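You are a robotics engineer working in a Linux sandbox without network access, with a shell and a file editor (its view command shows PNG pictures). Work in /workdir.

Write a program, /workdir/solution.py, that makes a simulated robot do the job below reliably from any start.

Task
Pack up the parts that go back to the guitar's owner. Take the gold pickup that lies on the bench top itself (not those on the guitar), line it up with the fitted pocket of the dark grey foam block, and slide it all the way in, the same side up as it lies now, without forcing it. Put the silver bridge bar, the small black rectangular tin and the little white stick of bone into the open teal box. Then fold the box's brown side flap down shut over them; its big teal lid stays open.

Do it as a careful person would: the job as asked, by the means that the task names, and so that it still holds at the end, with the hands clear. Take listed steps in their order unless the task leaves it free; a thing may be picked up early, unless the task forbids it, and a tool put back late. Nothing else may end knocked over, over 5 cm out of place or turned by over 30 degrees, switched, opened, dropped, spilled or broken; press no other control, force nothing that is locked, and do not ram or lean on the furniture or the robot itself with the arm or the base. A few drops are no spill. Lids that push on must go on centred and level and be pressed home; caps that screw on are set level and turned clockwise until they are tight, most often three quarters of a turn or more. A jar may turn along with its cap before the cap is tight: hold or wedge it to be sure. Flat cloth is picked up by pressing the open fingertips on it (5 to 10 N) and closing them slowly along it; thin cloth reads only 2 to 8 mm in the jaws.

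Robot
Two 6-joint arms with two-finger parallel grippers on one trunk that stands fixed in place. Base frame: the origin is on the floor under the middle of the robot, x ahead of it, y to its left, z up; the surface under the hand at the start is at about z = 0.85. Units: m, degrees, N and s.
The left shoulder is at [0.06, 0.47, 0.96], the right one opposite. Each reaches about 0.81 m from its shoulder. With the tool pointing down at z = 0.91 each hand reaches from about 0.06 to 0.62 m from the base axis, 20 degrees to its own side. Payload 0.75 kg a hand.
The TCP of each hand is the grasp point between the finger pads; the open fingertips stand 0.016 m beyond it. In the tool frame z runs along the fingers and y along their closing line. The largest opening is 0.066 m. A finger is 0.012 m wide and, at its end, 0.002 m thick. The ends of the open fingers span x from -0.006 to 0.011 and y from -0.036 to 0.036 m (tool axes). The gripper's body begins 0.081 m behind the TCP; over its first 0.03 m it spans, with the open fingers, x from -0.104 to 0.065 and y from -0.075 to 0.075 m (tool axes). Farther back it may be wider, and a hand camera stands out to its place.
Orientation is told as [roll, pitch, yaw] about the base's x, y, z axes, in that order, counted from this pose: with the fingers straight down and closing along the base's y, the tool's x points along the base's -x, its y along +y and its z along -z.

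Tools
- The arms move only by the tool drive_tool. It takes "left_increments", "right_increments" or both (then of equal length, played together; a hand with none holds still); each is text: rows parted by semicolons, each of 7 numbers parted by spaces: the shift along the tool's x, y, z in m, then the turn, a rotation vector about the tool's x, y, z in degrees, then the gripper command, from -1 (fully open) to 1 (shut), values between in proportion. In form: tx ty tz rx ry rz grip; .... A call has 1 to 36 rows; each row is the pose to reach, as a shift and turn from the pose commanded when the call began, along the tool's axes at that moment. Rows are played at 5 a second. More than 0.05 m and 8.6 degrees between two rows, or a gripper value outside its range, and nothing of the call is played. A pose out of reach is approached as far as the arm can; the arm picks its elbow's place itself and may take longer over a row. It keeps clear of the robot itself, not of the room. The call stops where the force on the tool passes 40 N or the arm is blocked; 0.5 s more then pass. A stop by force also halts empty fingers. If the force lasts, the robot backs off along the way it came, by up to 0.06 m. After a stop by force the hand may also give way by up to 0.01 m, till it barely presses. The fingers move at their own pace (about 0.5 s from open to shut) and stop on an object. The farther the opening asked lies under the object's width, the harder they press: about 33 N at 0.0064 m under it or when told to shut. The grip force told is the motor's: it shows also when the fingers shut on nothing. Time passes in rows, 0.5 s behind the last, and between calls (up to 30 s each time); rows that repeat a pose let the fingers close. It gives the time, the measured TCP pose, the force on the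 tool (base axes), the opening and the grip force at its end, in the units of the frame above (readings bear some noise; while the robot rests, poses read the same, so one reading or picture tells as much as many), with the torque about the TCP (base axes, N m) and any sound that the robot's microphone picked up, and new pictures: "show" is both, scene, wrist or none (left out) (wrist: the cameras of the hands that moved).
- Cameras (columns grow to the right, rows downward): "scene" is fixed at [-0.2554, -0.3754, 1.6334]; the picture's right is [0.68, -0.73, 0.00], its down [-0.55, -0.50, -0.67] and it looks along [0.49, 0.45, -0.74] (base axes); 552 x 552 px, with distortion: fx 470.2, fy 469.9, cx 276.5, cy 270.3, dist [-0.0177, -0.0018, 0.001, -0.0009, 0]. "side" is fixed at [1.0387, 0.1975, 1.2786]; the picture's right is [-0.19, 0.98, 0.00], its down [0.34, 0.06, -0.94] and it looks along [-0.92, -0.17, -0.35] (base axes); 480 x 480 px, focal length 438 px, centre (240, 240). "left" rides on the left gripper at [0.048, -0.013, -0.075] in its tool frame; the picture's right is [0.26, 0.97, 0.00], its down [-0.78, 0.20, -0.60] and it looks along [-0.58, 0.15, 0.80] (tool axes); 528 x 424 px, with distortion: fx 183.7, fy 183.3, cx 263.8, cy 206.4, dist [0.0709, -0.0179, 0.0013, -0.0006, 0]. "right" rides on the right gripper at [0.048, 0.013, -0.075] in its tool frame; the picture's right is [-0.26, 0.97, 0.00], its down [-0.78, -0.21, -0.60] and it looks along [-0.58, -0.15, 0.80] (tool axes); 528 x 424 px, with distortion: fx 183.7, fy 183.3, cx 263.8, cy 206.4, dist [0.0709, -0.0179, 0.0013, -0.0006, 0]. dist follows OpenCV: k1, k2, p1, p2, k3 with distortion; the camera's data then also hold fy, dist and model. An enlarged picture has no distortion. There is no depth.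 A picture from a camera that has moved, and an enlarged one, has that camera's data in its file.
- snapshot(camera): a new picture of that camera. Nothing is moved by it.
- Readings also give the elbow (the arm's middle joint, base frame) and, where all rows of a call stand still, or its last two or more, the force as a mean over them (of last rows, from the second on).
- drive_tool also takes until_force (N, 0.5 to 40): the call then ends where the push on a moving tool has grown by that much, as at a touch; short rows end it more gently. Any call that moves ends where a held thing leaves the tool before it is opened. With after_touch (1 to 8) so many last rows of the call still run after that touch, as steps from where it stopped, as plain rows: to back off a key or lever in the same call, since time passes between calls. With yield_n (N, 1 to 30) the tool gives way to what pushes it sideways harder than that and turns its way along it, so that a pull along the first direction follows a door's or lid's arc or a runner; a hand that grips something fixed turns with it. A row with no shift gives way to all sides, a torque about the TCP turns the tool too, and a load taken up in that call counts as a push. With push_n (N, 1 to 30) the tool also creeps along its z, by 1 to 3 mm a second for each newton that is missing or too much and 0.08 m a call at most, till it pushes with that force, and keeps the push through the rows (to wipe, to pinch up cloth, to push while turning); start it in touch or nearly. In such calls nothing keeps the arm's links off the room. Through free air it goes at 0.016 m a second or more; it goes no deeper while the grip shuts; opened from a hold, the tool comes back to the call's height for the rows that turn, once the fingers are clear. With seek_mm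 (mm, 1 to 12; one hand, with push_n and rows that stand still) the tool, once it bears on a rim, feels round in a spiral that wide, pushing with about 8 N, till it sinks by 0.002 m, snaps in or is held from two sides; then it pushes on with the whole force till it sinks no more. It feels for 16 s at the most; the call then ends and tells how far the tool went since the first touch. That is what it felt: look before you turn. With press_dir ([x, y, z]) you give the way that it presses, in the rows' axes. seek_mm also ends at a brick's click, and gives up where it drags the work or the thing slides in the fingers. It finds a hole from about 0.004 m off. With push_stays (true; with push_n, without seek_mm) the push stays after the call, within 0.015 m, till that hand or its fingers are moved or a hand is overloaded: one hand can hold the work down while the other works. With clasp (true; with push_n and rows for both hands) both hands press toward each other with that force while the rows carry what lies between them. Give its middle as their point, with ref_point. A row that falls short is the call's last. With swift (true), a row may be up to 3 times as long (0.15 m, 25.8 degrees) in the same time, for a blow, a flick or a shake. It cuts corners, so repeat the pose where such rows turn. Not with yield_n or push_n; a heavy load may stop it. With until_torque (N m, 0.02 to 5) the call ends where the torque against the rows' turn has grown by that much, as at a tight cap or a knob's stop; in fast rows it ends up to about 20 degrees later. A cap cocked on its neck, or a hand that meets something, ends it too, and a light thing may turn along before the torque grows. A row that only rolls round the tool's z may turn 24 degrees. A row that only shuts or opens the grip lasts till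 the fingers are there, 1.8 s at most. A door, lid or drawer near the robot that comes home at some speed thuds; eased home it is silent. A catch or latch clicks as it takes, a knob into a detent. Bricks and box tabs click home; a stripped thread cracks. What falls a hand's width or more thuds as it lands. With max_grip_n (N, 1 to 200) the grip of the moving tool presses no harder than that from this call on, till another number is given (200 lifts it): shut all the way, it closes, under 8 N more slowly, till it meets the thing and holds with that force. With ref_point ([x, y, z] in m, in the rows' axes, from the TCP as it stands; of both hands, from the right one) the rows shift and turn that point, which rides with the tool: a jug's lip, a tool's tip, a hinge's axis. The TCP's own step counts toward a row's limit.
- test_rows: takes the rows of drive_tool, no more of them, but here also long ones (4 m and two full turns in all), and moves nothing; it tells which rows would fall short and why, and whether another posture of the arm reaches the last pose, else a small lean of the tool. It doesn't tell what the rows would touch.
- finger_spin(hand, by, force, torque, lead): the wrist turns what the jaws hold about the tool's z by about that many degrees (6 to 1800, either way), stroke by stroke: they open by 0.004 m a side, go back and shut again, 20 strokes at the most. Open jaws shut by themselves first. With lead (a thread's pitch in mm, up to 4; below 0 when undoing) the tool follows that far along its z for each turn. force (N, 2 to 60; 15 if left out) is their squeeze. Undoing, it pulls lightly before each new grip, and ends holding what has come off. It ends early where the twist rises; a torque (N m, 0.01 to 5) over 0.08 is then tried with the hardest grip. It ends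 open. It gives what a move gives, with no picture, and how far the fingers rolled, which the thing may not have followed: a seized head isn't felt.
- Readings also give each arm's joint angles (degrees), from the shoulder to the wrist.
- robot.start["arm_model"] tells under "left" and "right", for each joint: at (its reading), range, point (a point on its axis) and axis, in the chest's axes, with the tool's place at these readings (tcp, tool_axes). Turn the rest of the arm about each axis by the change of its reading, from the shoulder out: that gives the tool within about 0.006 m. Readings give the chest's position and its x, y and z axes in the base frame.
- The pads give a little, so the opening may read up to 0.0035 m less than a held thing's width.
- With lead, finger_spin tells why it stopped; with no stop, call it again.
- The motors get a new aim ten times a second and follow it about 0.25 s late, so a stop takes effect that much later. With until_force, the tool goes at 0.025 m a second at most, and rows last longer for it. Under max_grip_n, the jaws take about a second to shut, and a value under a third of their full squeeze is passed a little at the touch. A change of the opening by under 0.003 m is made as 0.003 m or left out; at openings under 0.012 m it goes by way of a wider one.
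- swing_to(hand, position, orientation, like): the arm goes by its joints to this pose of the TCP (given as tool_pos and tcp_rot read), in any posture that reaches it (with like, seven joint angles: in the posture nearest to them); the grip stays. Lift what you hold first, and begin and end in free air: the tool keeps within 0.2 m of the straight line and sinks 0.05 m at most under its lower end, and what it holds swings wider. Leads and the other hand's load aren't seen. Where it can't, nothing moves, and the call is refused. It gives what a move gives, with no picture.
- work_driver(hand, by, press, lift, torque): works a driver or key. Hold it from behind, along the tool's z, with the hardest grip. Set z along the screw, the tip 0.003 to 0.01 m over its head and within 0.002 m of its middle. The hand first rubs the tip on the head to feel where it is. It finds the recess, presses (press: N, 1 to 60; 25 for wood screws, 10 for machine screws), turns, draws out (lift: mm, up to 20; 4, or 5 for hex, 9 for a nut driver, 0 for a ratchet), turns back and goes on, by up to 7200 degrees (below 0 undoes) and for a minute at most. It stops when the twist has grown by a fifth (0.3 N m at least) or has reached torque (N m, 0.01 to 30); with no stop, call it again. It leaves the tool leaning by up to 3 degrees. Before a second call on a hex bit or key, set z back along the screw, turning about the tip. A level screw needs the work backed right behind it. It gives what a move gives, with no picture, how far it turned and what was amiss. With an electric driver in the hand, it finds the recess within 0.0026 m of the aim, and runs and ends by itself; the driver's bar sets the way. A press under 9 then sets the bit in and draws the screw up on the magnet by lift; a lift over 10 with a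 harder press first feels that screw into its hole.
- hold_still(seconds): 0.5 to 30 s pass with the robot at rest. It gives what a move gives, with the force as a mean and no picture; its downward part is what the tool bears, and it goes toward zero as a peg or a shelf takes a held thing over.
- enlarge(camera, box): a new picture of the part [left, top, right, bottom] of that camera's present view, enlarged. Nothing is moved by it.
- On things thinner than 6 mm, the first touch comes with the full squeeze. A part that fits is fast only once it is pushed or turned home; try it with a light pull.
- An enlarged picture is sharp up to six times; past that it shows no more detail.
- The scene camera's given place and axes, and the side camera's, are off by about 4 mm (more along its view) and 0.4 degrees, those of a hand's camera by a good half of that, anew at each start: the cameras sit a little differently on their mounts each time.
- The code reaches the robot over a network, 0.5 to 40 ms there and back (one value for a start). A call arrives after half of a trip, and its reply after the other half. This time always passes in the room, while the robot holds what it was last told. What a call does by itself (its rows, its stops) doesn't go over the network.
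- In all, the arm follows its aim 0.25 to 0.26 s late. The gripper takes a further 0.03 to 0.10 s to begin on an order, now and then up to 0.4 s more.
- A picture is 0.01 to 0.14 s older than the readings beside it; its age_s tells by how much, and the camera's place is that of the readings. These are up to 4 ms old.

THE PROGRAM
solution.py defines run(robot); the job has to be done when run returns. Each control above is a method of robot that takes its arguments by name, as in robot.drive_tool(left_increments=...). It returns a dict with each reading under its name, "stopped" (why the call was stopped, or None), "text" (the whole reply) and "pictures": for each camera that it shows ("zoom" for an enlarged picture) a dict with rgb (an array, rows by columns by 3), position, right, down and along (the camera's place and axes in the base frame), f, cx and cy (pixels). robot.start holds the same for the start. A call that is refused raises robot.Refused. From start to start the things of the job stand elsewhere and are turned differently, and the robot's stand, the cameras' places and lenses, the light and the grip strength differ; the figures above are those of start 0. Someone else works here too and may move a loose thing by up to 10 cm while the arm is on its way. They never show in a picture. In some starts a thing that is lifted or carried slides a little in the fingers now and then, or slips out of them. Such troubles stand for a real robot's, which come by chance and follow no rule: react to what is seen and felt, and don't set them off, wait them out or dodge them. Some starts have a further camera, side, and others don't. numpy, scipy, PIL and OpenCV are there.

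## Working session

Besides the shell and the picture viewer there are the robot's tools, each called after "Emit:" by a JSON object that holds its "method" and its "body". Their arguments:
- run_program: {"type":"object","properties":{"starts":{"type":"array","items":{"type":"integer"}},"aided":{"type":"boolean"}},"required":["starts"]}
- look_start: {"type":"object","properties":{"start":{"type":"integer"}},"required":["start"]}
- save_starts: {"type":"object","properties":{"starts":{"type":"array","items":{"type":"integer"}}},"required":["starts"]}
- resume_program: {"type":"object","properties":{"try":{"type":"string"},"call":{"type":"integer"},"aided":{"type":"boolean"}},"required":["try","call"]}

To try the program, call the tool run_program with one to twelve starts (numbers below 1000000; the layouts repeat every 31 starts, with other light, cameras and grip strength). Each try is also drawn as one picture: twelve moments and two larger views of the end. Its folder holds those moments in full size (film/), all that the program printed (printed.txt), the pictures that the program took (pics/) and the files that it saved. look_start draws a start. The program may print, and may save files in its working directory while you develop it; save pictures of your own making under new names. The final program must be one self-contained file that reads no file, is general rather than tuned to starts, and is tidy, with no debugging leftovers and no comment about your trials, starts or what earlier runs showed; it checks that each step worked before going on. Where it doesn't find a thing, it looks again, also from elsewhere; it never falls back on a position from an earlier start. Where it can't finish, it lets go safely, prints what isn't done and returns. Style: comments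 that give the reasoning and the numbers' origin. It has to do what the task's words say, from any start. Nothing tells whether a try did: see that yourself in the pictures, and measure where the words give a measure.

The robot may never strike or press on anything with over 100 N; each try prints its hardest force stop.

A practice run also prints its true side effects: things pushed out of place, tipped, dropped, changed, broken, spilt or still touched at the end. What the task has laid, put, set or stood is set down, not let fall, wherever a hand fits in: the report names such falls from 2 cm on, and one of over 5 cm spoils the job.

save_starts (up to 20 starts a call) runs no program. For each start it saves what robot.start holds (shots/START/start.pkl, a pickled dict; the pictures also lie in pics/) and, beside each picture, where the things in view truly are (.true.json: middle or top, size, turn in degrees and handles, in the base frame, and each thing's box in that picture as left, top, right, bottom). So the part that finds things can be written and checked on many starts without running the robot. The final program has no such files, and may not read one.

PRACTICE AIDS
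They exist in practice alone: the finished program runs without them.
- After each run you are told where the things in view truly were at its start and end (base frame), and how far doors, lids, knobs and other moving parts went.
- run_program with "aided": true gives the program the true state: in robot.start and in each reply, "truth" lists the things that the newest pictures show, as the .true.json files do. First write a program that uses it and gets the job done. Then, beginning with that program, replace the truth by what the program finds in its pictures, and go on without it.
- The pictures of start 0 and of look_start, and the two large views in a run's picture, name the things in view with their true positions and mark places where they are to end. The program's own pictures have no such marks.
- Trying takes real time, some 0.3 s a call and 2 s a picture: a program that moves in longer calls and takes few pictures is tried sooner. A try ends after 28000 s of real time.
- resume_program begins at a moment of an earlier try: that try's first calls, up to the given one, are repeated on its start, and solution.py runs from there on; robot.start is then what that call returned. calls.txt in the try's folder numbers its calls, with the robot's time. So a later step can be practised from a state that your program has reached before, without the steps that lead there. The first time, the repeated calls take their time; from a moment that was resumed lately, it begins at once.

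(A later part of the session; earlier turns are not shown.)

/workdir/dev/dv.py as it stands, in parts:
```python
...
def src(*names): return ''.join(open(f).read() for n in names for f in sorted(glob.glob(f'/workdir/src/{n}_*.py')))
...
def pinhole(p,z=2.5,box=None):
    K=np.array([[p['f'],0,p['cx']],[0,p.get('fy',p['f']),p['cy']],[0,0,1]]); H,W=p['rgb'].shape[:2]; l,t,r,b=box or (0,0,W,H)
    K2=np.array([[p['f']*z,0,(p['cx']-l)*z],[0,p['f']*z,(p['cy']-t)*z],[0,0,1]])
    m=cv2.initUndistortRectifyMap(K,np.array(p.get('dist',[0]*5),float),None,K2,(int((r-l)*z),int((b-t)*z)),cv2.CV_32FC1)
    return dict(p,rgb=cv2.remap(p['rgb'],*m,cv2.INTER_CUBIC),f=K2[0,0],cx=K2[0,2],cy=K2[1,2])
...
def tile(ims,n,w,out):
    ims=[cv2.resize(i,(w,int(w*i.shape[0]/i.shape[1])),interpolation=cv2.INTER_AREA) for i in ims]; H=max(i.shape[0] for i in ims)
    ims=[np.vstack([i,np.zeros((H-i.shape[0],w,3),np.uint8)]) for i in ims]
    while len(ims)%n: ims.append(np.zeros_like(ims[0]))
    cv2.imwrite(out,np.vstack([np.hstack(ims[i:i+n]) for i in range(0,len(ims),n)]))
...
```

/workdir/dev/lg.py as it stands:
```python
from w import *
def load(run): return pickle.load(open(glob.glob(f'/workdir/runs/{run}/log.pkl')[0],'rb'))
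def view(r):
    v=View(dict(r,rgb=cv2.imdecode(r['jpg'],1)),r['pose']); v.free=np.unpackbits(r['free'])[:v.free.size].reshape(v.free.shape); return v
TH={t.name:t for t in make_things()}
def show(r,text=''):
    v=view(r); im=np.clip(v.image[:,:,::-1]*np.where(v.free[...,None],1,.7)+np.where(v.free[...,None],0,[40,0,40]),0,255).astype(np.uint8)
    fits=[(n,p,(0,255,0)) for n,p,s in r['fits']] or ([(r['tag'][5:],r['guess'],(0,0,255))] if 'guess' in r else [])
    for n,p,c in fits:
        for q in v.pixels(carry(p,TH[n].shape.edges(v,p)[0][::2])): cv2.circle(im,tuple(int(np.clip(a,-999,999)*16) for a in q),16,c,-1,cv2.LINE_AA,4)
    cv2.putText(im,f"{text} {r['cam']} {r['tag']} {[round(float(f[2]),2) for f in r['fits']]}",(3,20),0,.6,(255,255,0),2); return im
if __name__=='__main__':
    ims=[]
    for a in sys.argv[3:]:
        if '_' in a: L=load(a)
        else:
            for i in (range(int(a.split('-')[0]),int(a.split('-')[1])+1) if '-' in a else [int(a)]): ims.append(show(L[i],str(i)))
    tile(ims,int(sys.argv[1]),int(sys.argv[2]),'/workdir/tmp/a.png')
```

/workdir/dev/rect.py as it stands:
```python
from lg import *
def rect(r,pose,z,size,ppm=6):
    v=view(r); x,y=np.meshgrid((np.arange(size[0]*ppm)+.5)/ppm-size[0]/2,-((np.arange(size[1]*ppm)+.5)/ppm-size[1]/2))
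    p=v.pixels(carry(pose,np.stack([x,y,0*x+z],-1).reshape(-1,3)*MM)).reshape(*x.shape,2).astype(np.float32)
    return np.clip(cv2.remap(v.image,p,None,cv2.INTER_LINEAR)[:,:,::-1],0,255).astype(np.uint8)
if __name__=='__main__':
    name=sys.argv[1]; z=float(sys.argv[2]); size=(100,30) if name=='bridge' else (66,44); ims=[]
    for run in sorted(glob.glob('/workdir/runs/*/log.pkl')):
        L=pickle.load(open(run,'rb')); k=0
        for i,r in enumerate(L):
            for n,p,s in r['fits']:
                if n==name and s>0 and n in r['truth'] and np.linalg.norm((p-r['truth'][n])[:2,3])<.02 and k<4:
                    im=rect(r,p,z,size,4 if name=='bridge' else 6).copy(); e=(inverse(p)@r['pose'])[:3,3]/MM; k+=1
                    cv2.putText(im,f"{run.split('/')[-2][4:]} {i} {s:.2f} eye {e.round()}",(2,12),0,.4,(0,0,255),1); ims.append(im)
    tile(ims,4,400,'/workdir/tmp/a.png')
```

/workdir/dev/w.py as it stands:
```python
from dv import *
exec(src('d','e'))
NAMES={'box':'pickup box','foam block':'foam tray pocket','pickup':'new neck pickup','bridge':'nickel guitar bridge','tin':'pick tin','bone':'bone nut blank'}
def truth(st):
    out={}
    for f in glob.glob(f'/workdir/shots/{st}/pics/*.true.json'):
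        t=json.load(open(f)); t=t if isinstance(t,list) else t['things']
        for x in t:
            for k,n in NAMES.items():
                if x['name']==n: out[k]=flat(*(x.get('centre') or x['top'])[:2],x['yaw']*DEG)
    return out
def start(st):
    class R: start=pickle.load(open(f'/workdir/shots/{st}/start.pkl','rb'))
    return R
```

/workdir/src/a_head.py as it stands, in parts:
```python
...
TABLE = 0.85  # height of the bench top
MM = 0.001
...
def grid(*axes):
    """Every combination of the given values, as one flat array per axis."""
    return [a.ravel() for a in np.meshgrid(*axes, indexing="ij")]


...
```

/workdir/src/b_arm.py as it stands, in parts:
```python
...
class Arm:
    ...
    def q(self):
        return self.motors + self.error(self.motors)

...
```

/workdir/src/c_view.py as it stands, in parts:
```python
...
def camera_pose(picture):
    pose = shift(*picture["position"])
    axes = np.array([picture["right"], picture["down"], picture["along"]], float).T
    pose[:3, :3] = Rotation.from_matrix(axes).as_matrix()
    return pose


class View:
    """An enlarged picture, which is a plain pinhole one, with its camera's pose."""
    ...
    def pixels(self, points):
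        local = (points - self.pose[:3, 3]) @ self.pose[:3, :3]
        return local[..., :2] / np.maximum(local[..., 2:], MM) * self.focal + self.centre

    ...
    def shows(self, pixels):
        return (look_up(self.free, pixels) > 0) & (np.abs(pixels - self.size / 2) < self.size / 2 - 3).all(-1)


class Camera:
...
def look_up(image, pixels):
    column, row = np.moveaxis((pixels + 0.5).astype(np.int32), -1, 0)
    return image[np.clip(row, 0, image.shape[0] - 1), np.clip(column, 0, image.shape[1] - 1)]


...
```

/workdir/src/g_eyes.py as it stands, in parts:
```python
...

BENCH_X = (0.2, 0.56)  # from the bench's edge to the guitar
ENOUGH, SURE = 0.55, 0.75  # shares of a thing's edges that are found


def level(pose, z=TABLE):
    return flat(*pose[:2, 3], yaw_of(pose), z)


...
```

View /workdir/tmp/b.png

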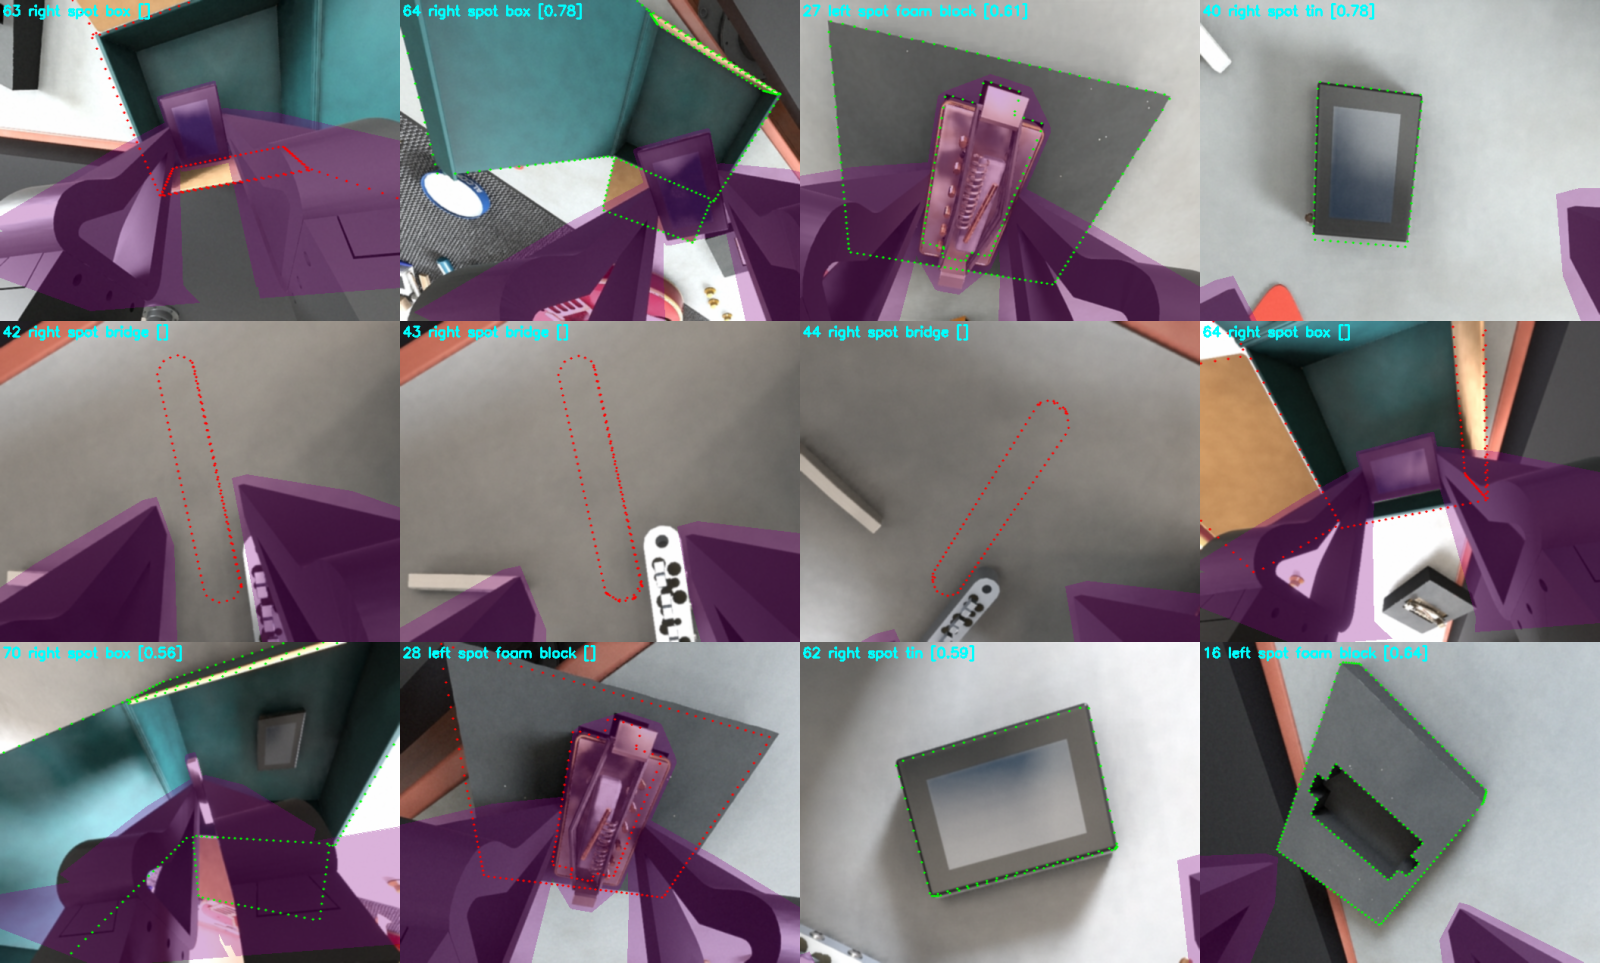

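View /workdir/tmp/a.png

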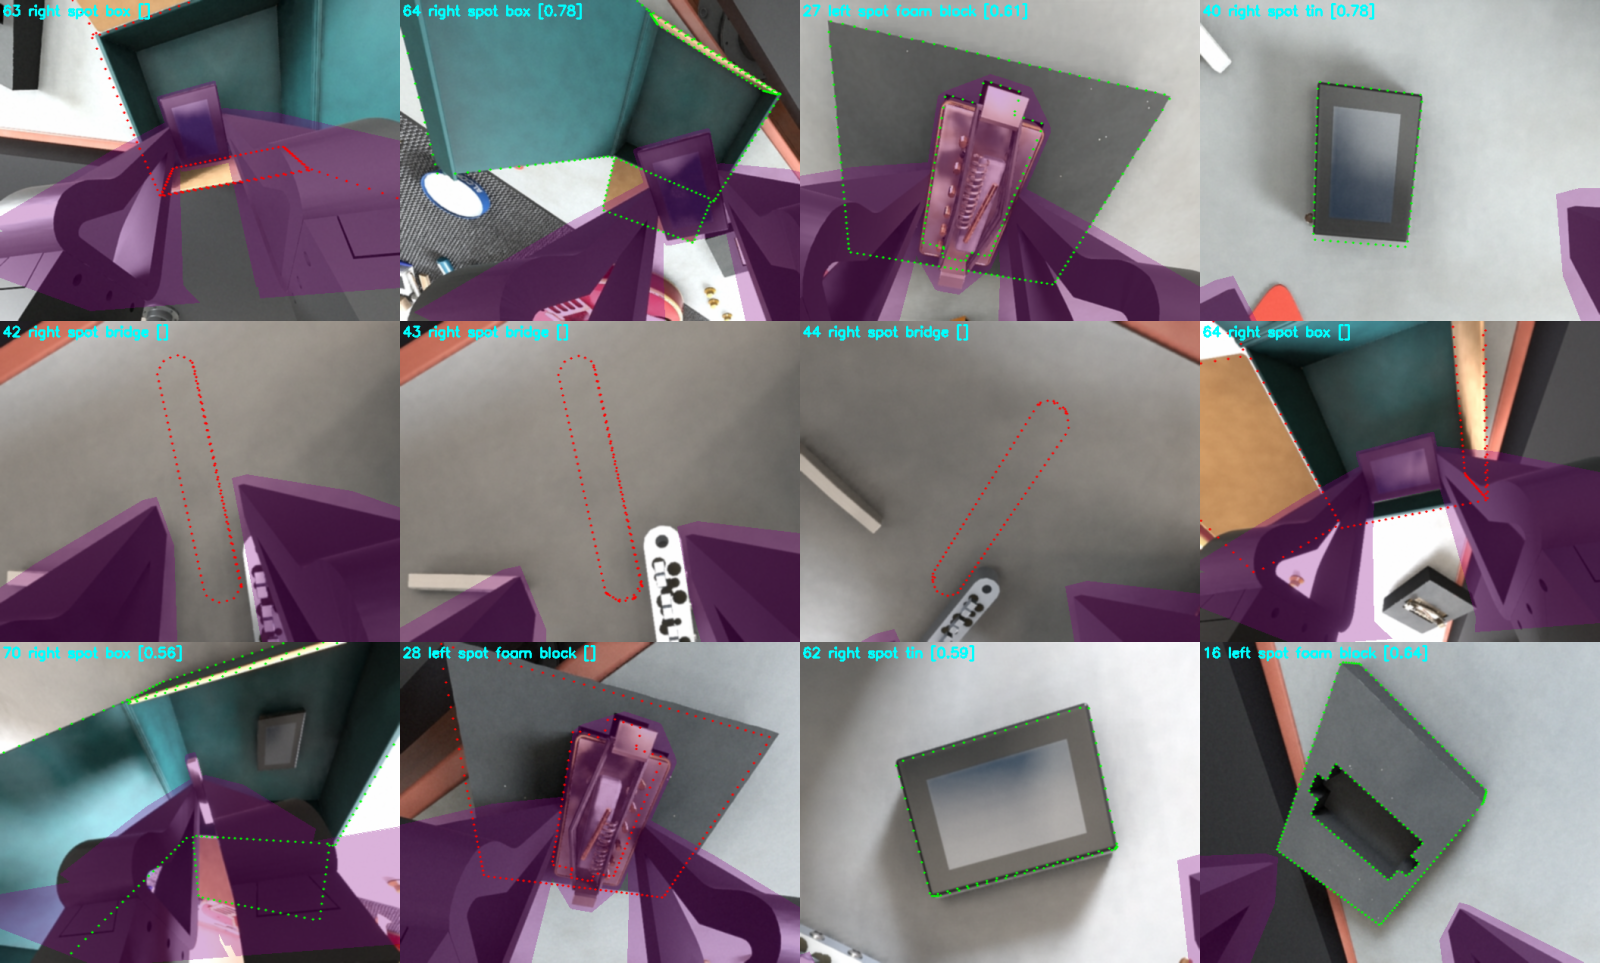

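```bash
cd /workdir && sed -i "s#sorted(glob.glob('/workdir/runs/\*/log.pkl'))#RUNS()#" dev/rect.py && cat >> dev/w.py <<'E'
def RUNS(first=9): return [p for p in sorted(glob.glob('/workdir/runs/*/log.pkl')) if int(p.split('/')[-2][:3])>=first]
E
python3 dev/rect.py bridge 8 && cp tmp/a.png tmp/b.png && python3 dev/rect.py tin 10 && python3 -c "
import cv2,numpy as np
a=cv2.imread('tmp/a.png');b=cv2.imread('tmp/b.png');cv2.imwrite('tmp/a.png',np.vstack([b,a[:534]]))"; python3 - <<'E'
import json,glob
for x in json.load(open(glob.glob('/workdir/shots/9/pics/*scene*.true.json')[0])):
    if any(k in x['name'] for k in('tin','bridge','bone')): print({k:v for k,v in x.items() if k!='box'})
E
```

```text
Traceback (most recent call last):
  File "<stdin>", line 3, in <module>
  File "<stdin>", line 3, in <genexpr>
TypeError: string indices must be integers, not 'str'
```

View /workdir/tmp/a.png

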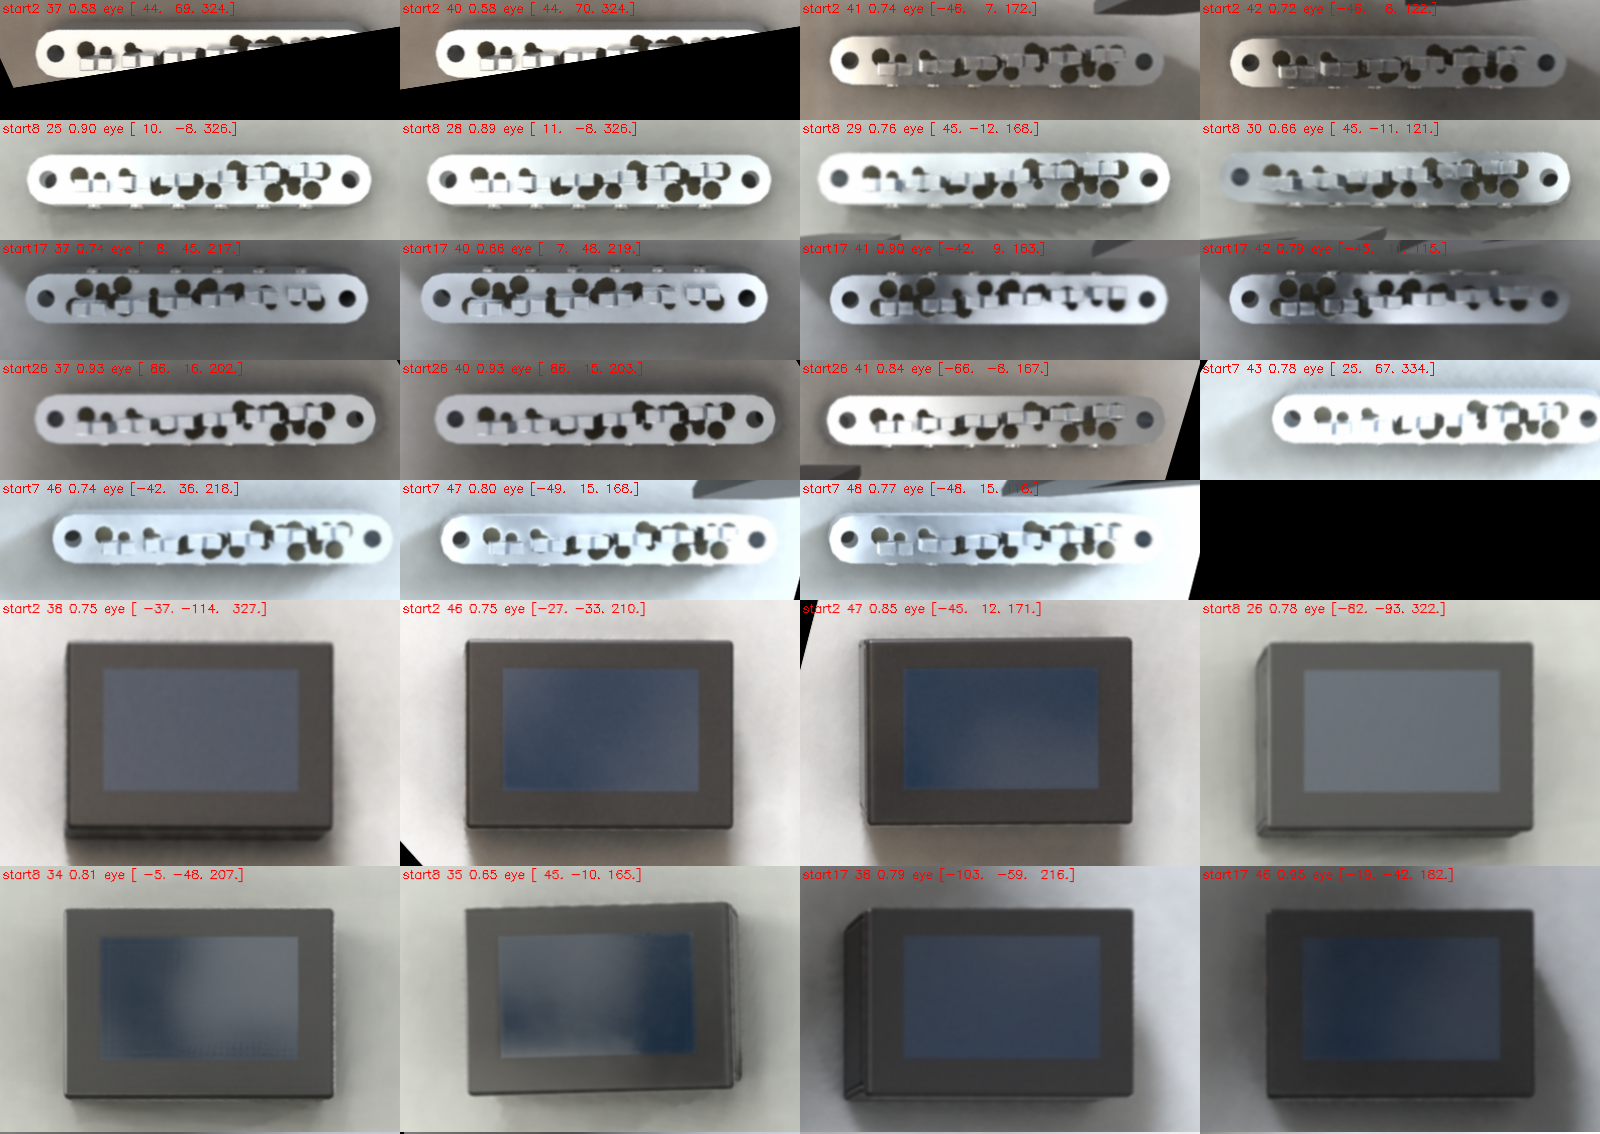

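```bash
cd /workdir && cat dev/w.py; python3 - <<'E'
import json,glob
d=json.load(open(glob.glob('/workdir/shots/9/pics/*scene*.true.json')[0]))
L=[v for v in d.values() if isinstance(v,list)][0] if isinstance(d,dict) else d
for x in L:
    if any(k in x['name'] for k in('tin','bridge','bone')): print({k:v for k,v in x.items() if k!='box'})
E
```

```text
from dv import *
exec(src('d','e'))
NAMES={'box':'pickup box','foam block':'foam tray pocket','pickup':'new neck pickup','bridge':'nickel guitar bridge','tin':'pick tin','bone':'bone nut blank'}
def truth(st):
    out={}
    for f in glob.glob(f'/workdir/shots/{st}/pics/*.true.json'):
        t=json.load(open(f)); t=t if isinstance(t,list) else t['things']
        for x in t:
            for k,n in NAMES.items():
                if x['name']==n: out[k]=flat(*(x.get('centre') or x['top'])[:2],x['yaw']*DEG)
    return out
def start(st):
    class R: start=pickle.load(open(f'/workdir/shots/{st}/start.pkl','rb'))
    return R
def RUNS(first=9): return [p for p in sorted(glob.glob('/workdir/runs/*/log.pkl')) if int(p.split('/')[-2][:3])>=first]
{'name': 'nickel guitar bridge', 'centre': [0.32, -0.202, 0.857], 'size': [0.084, 0.012, 0.014], 'yaw': -166.0, 'tilt': 0, 'foot_top_z': [0.85, 0.864]}
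{'name': 'pick tin', 'centre': [0.434, -0.188, 0.854], 'size': [0.044, 0.03, 0.009], 'yaw': -166.0, 'tilt': 0, 'foot_top_z': [0.85, 0.859]}
{'name': 'bone nut blank', 'centre': [0.411, -0.254, 0.854], 'size': [0.043, 0.005, 0.008], 'yaw': -121.0, 'tilt': 0, 'foot_top_z': [0.85, 0.858]}
{'name': 'pick tin lid', 'centre': [0.434, -0.188, 0.86], 'handles': [[0.43, -0.173, 0.86]], 'moves': 'turns', 'axis': [0.97, 0.25, 0.0], 'pivot': [0.438, -0.203, 0.86], 'now': -0.0, 'shut_open': [0.0, 120.0]}
```

```bash
cd /workdir && sed -i "s/(-r\['radius'\],r\['radius'\])/np.array([-1,1])*r.get('radius',.03)/" dev/ev.py; export OMP_NUM_THREADS=1; time python3 dev/ev.py bridge,tin,bone 9 sweep,survey,spot
```

```text
bridge     sweep  n 10 vis 9 miss 1 false 5 true pct [0.22 0.58 0.64] false pct [0.65 0.81 0.83]
bridge     survey n 12 vis 9 miss 0 false 2 true pct [0.58 0.63 0.93] false pct [0.54 0.6  0.63]
bridge     spot   n 61 vis 20 miss 1 false 7 true pct [0.83 0.9  0.91] false pct [0.42 0.73 0.86]
tin        sweep  n 7 vis 4 miss 0 false 1 true pct [0.92 0.97 1.  ] false pct [0.56 0.71 0.76]
tin        survey n 12 vis 11 miss 0 false 0 true pct [0.94 0.96 0.99] false pct [0.5  0.66 0.78]
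tin        spot   n 36 vis 28 miss 0 false 0 true pct [0.86 0.97 1.  ] false pct [0.43 0.54 0.58]
bone       sweep  n 7 vis 7 miss 4 false 4 true pct [0.   0.   0.54] false pct [0.69 0.9  0.94]
bone       survey n 12 vis 10 miss 3 false 5 true pct [0.22 0.58 0.93] false pct [0.68 0.78 0.79]
bone       spot   n 44 vis 24 miss 0 false 3 true pct [0.66 0.71 0.88] false pct [0.18 0.56 0.67]
real	1m52.286s
user	3m8.900s
sys	0m1.075s
```

View /workdir/tmp/a.png

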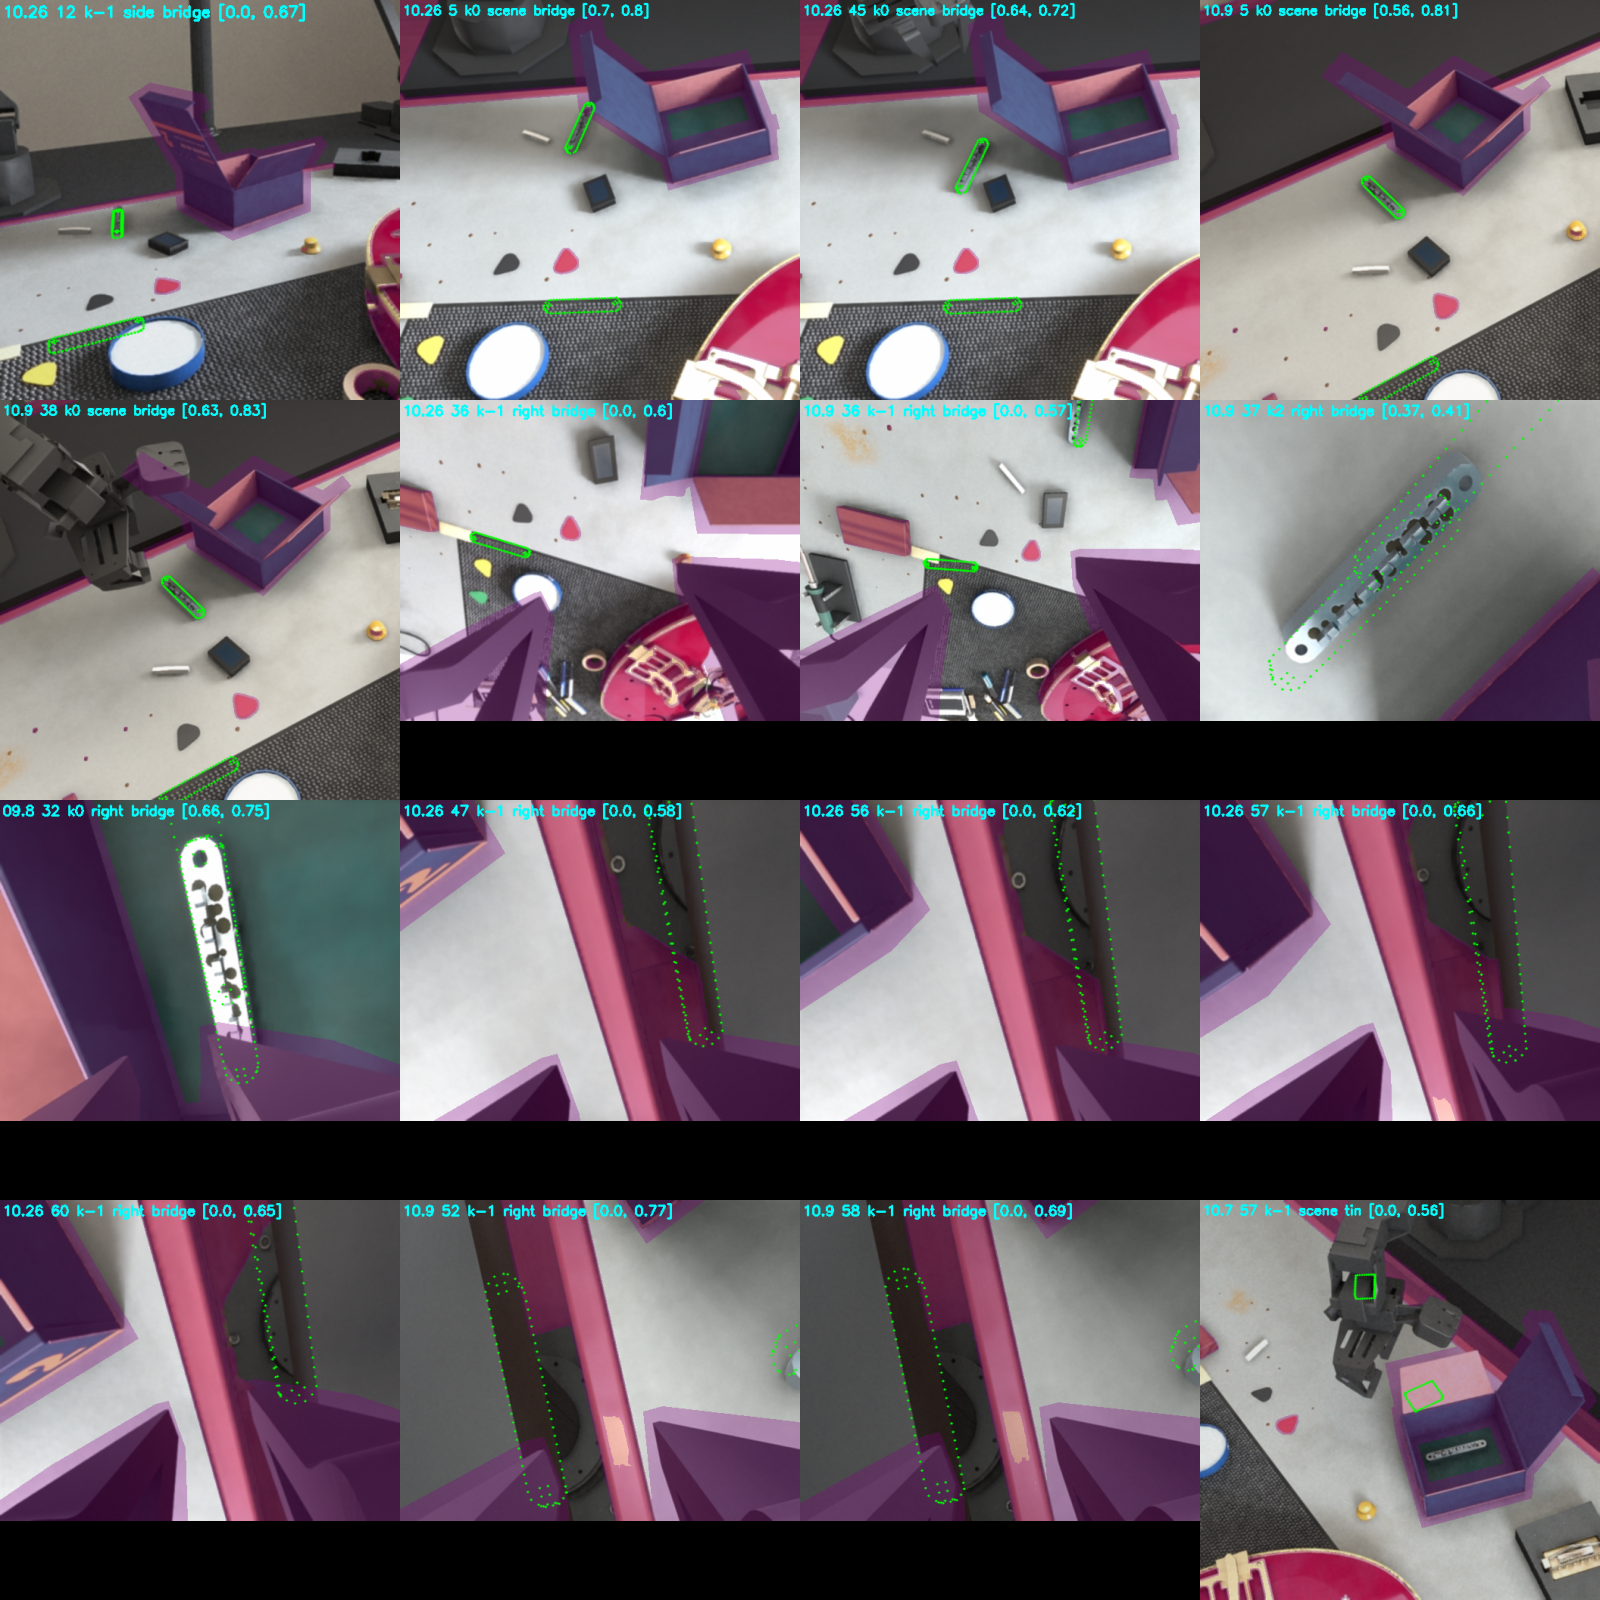

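```bash
cd /workdir && python3 - <<'E'
import json,glob,numpy as np,collections
D=collections.defaultdict(dict)
for st in range(40):
    for f in glob.glob(f'/workdir/shots/{st}/pics/*.true.json'):
        t=json.load(open(f)); t=t if isinstance(t,list) else t['things']
        for x in t:
            c=x.get('centre') or x.get('top')
            if c: D[x['name']][st]=(*c[:2],x.get('yaw',0),*(x.get('size') or [0,0])[:2])
for n,d in D.items():
    a=np.array(list(d.values()))
    if a[:,0].min()<.62 or 'mat' in n or 'bench' in n: print(f'{n[:26]:26s} n{len(a)} x {a[:,0].min():.3f}..{a[:,0].max():.3f} y {a[:,1].min():.3f}..{a[:,1].max():.3f} yaw {a[:,2].min():.0f}..{a[:,2].max():.0f}',a[0,3:])
E
cat > dev/top.py <<'E'
from w import *
import sys
ims=[]
for st in range(31):
    p=start(st).start['pictures']['scene']; q=pinhole(p,1); v=View(q,camera_pose(q))
    y,x=np.meshgrid(np.arange(.5,-.5,-.005),np.arange(.65,.15,-.0025))
    u=v.pixels(np.stack([x,y,0*x+TABLE],-1)).astype(np.float32); im=cv2.remap(q['rgb'],u,None,cv2.INTER_LINEAR)[:,:,::-1].copy()
    for X in(.24,.52): im[int((.65-X)/.0025),::4]=(0,255,0)
    ims.append(im)
tile(ims,8,200,'/workdir/tmp/a.png')
E
python3 dev/top.py
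```

```text
new neck pickup            n40 x 0.244..0.470 y 0.209..0.492 yaw -172..169 [0.085 0.037]
foam tray pocket           n40 x 0.266..0.440 y 0.048..0.283 yaw -173..166 [0.072 0.039]
nickel guitar bridge       n40 x 0.236..0.447 y -0.357..-0.065 yaw -176..178 [0.084 0.012]
pickup box                 n40 x 0.282..0.467 y -0.153..0.044 yaw -172..157 [0.13  0.134]
pick tin                   n40 x 0.366..0.498 y -0.414..-0.155 yaw -173..178 [0.044 0.03 ]
bone nut blank             n40 x 0.269..0.517 y -0.456..-0.191 yaw -157..162 [0.043 0.005]
box flap                   n40 x 0.267..0.466 y -0.203..0.122 yaw 0..0 [0. 0.]
box lid                    n40 x 0.224..0.569 y -0.236..0.119 yaw 0..0 [0. 0.]
pick tin lid               n40 x 0.366..0.497 y -0.415..-0.154 yaw 0..0 [0. 0.]
guitar pick                n40 x 0.496..0.592 y -0.430..-0.200 yaw -80..110 [0.027 0.03 ]
foam tray                  n39 x 0.266..0.437 y 0.046..0.284 yaw -173..166 [0.111 0.126]
gold control knob          n39 x 0.498..0.585 y -0.115..0.330 yaw -90..-90 [0.026 0.026]
alcohol pad dish           n7 x 0.615..0.615 y -0.340..-0.240 yaw -90..-90 [0.08  0.078]
oil pad tin                n1 x 0.530..0.530 y 0.610..0.610 yaw -90..-90 [0.064 0.062]
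gold guitar bridge         n1 x 0.505..0.505 y 0.745..0.745 yaw -76..-76 [0.084 0.012]
felt polishing block       n1 x 0.525..0.525 y 0.515..0.515 yaw -114..-114 [0.06  0.036]
felt oil dauber            n1 x 0.510..0.510 y 0.430..0.430 yaw -55..-55 [0.02  0.024]
mixing cup                 n1 x 0.510..0.510 y 0.840..0.840 yaw -90..-90 [0.048 0.047]
```

View /workdir/tmp/a.png

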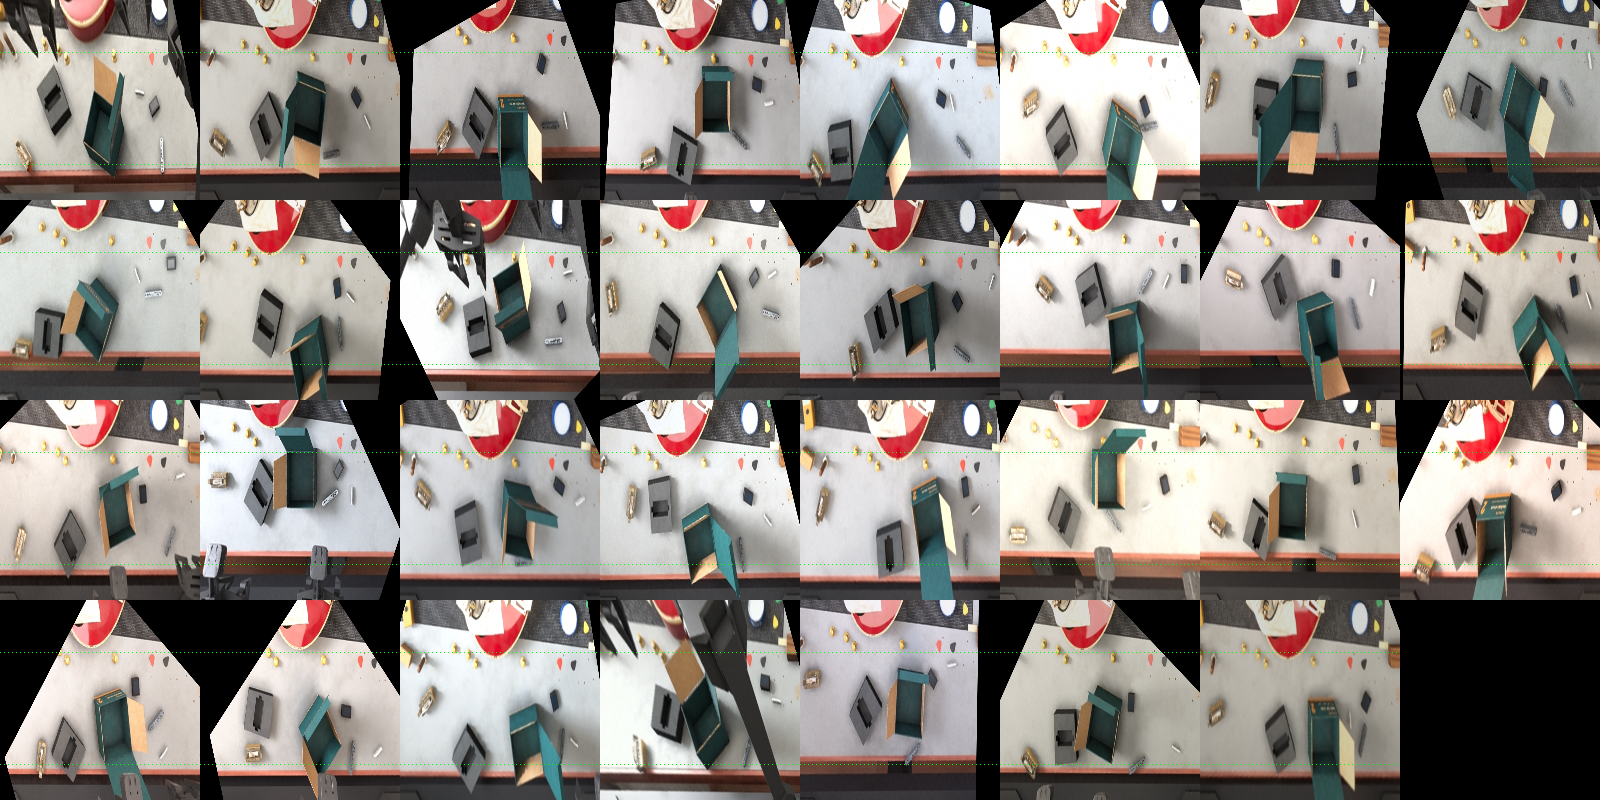

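```bash
cd /workdir && cat > dev/ed.py <<'E'
def sub(f,a,b,n=1):
    f='/workdir/'+f; s=open(f).read(); assert a in s,(f,a); open(f,'w').write(s.replace(a,b,n))
def cut(f,a,b,new):
    """replace from a up to (not including) b; b=None: to the end"""
    f='/workdir/'+f; s=open(f).read(); i=s.index(a); j=len(s) if b is None else s.index(b,i+1); open(f,'w').write(s[:i]+new+s[j:])
A,B,C,D,E,F,G,H=['src/'+n+'.py' for n in 'a_head b_arm c_view d_things e_hand f_plan g_eyes h_job'.split()]
E
cd dev && python3 - <<'E'
from ed import *
sub(G,'''BENCH_X = (0.2, 0.56)  # from the bench's edge to the guitar
''','')
sub(G,'''def level(pose''','''def reddish(colours):
    return colours[..., 0] > 1.3 * colours[..., 1] + 5


def bench_edge(view):
    """The x at which the bench top begins: just beyond its reddish wooden lip."""
    x = np.arange(0.12, 0.4, 2 * MM)
    pixels = view.pixels(np.transpose(grid(x, np.arange(-0.5, 0.5, 0.01), [TABLE])))
    share = (reddish(look_up(view.image, pixels)) & view.shows(pixels)).reshape(len(x), -1).mean(1)
    return x[share >= 0.6 * share.max()].max() if share.max() > 0.15 else x[0]


def level(pose''')
sub(G,'''        reddish = view.image[..., 0] > 1.3 * view.image[..., 1] + 5
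        view.free[cv2.dilate(reddish.astype(np.uint8), np.ones((5, 5))) > 0] = 0
''','''        view.free[cv2.dilate(reddish(view.image).astype(np.uint8), np.ones((5, 5))) > 0] = 0
''')
E
cd .. && cat > dev/e2.py <<'E'
from w import *
exec(src('f','g'))
R={}
for st in range(40):
    s=start(st); e=[bench_edge(Camera(s,n).plain) for n in('scene','side') if n in s.start['pictures']]; T=truth(st)
    t=[x for f in glob.glob(f'/workdir/shots/{st}/pics/*.true.json') for x in (lambda t:t if isinstance(t,list) else t['things'])(json.load(open(f))) if x['name']=='guitar pick']
    px=min((x.get('centre') or x['top'])[0] for x in t)
    print(st,np.round(e,3),'pick-edge %.3f'%(px-e[0]),end=' | ' if st%3<2 else '\n')
    for k in T: R.setdefault(k,[]).append(T[k][0,3]-e[0])
print(); print({k:(round(min(v),3),round(max(v),3)) for k,v in R.items()})
E
python3 dev/e2.py
```

```text
0 [0.22 0.23] pick-edge 0.272 | 1 [0.23 0.22] pick-edge 0.268 | 2 [0.28 0.27] pick-edge 0.266
3 [0.23 0.23] pick-edge 0.270 | 4 [0.22 0.22] pick-edge 0.274 | 5 [0.22 0.23] pick-edge 0.272
6 [0.27 0.27] pick-edge 0.280 | 7 [0.27 0.26] pick-edge 0.278 | 8 [0.27 0.28] pick-edge 0.276
9 [0.22 0.22] pick-edge 0.272 | 10 [0.22 0.21] pick-edge 0.272 | 11 [0.27 0.26] pick-edge 0.278
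12 [0.22 0.22] pick-edge 0.278 | 13 [0.28 0.28] pick-edge 0.270 | 14 [0.27 0.27] pick-edge 0.272
15 [0.24 0.23] pick-edge 0.256 | 16 [0.22 0.21] pick-edge 0.272 | 17 [0.27 0.27] pick-edge 0.276
18 [0.21 0.22] pick-edge 0.282 | 19 [0.21 0.22] pick-edge 0.282 | 20 [0.21 0.22] pick-edge 0.288
21 [0.27 0.28] pick-edge 0.280 | 22 [0.27 0.27] pick-edge 0.278 | 23 [0.22 0.21] pick-edge 0.276
24 [0.23 0.23] pick-edge 0.270 | 25 [0.22 0.23] pick-edge 0.272 | 26 [0.22 0.21] pick-edge 0.276
27 [0.21 0.22] pick-edge 0.282 | 28 [0.26 0.26] pick-edge 0.286 | 29 [0.23 0.21] pick-edge 0.268
30 [0.22 0.23] pick-edge 0.276 | 31 [0.23 0.22] pick-edge 0.262 | 32 [0.23 0.21] pick-edge 0.264
33 [0.29 0.27] pick-edge 0.260 | 34 [0.23 0.21] pick-edge 0.270 | 35 [0.23 0.22] pick-edge 0.262
36 [0.22 0.21] pick-edge 0.274 | 37 [0.26 0.26] pick-edge 0.284 | 38 [0.27 0.26] pick-edge 0.278
39 [0.27 0.27] pick-edge 0.274 | 
{'pickup': (np.float64(0.014), np.float64(0.215)), 'foam block': (np.float64(0.04), np.float64(0.188)), 'bridge': (np.float64(0.008), np.float64(0.171)), 'box': (np.float64(0.05), np.float64(0.201)), 'tin': (np.float64(0.141), np.float64(0.24)), 'bone': (np.float64(0.043), np.float64(0.255))}
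```

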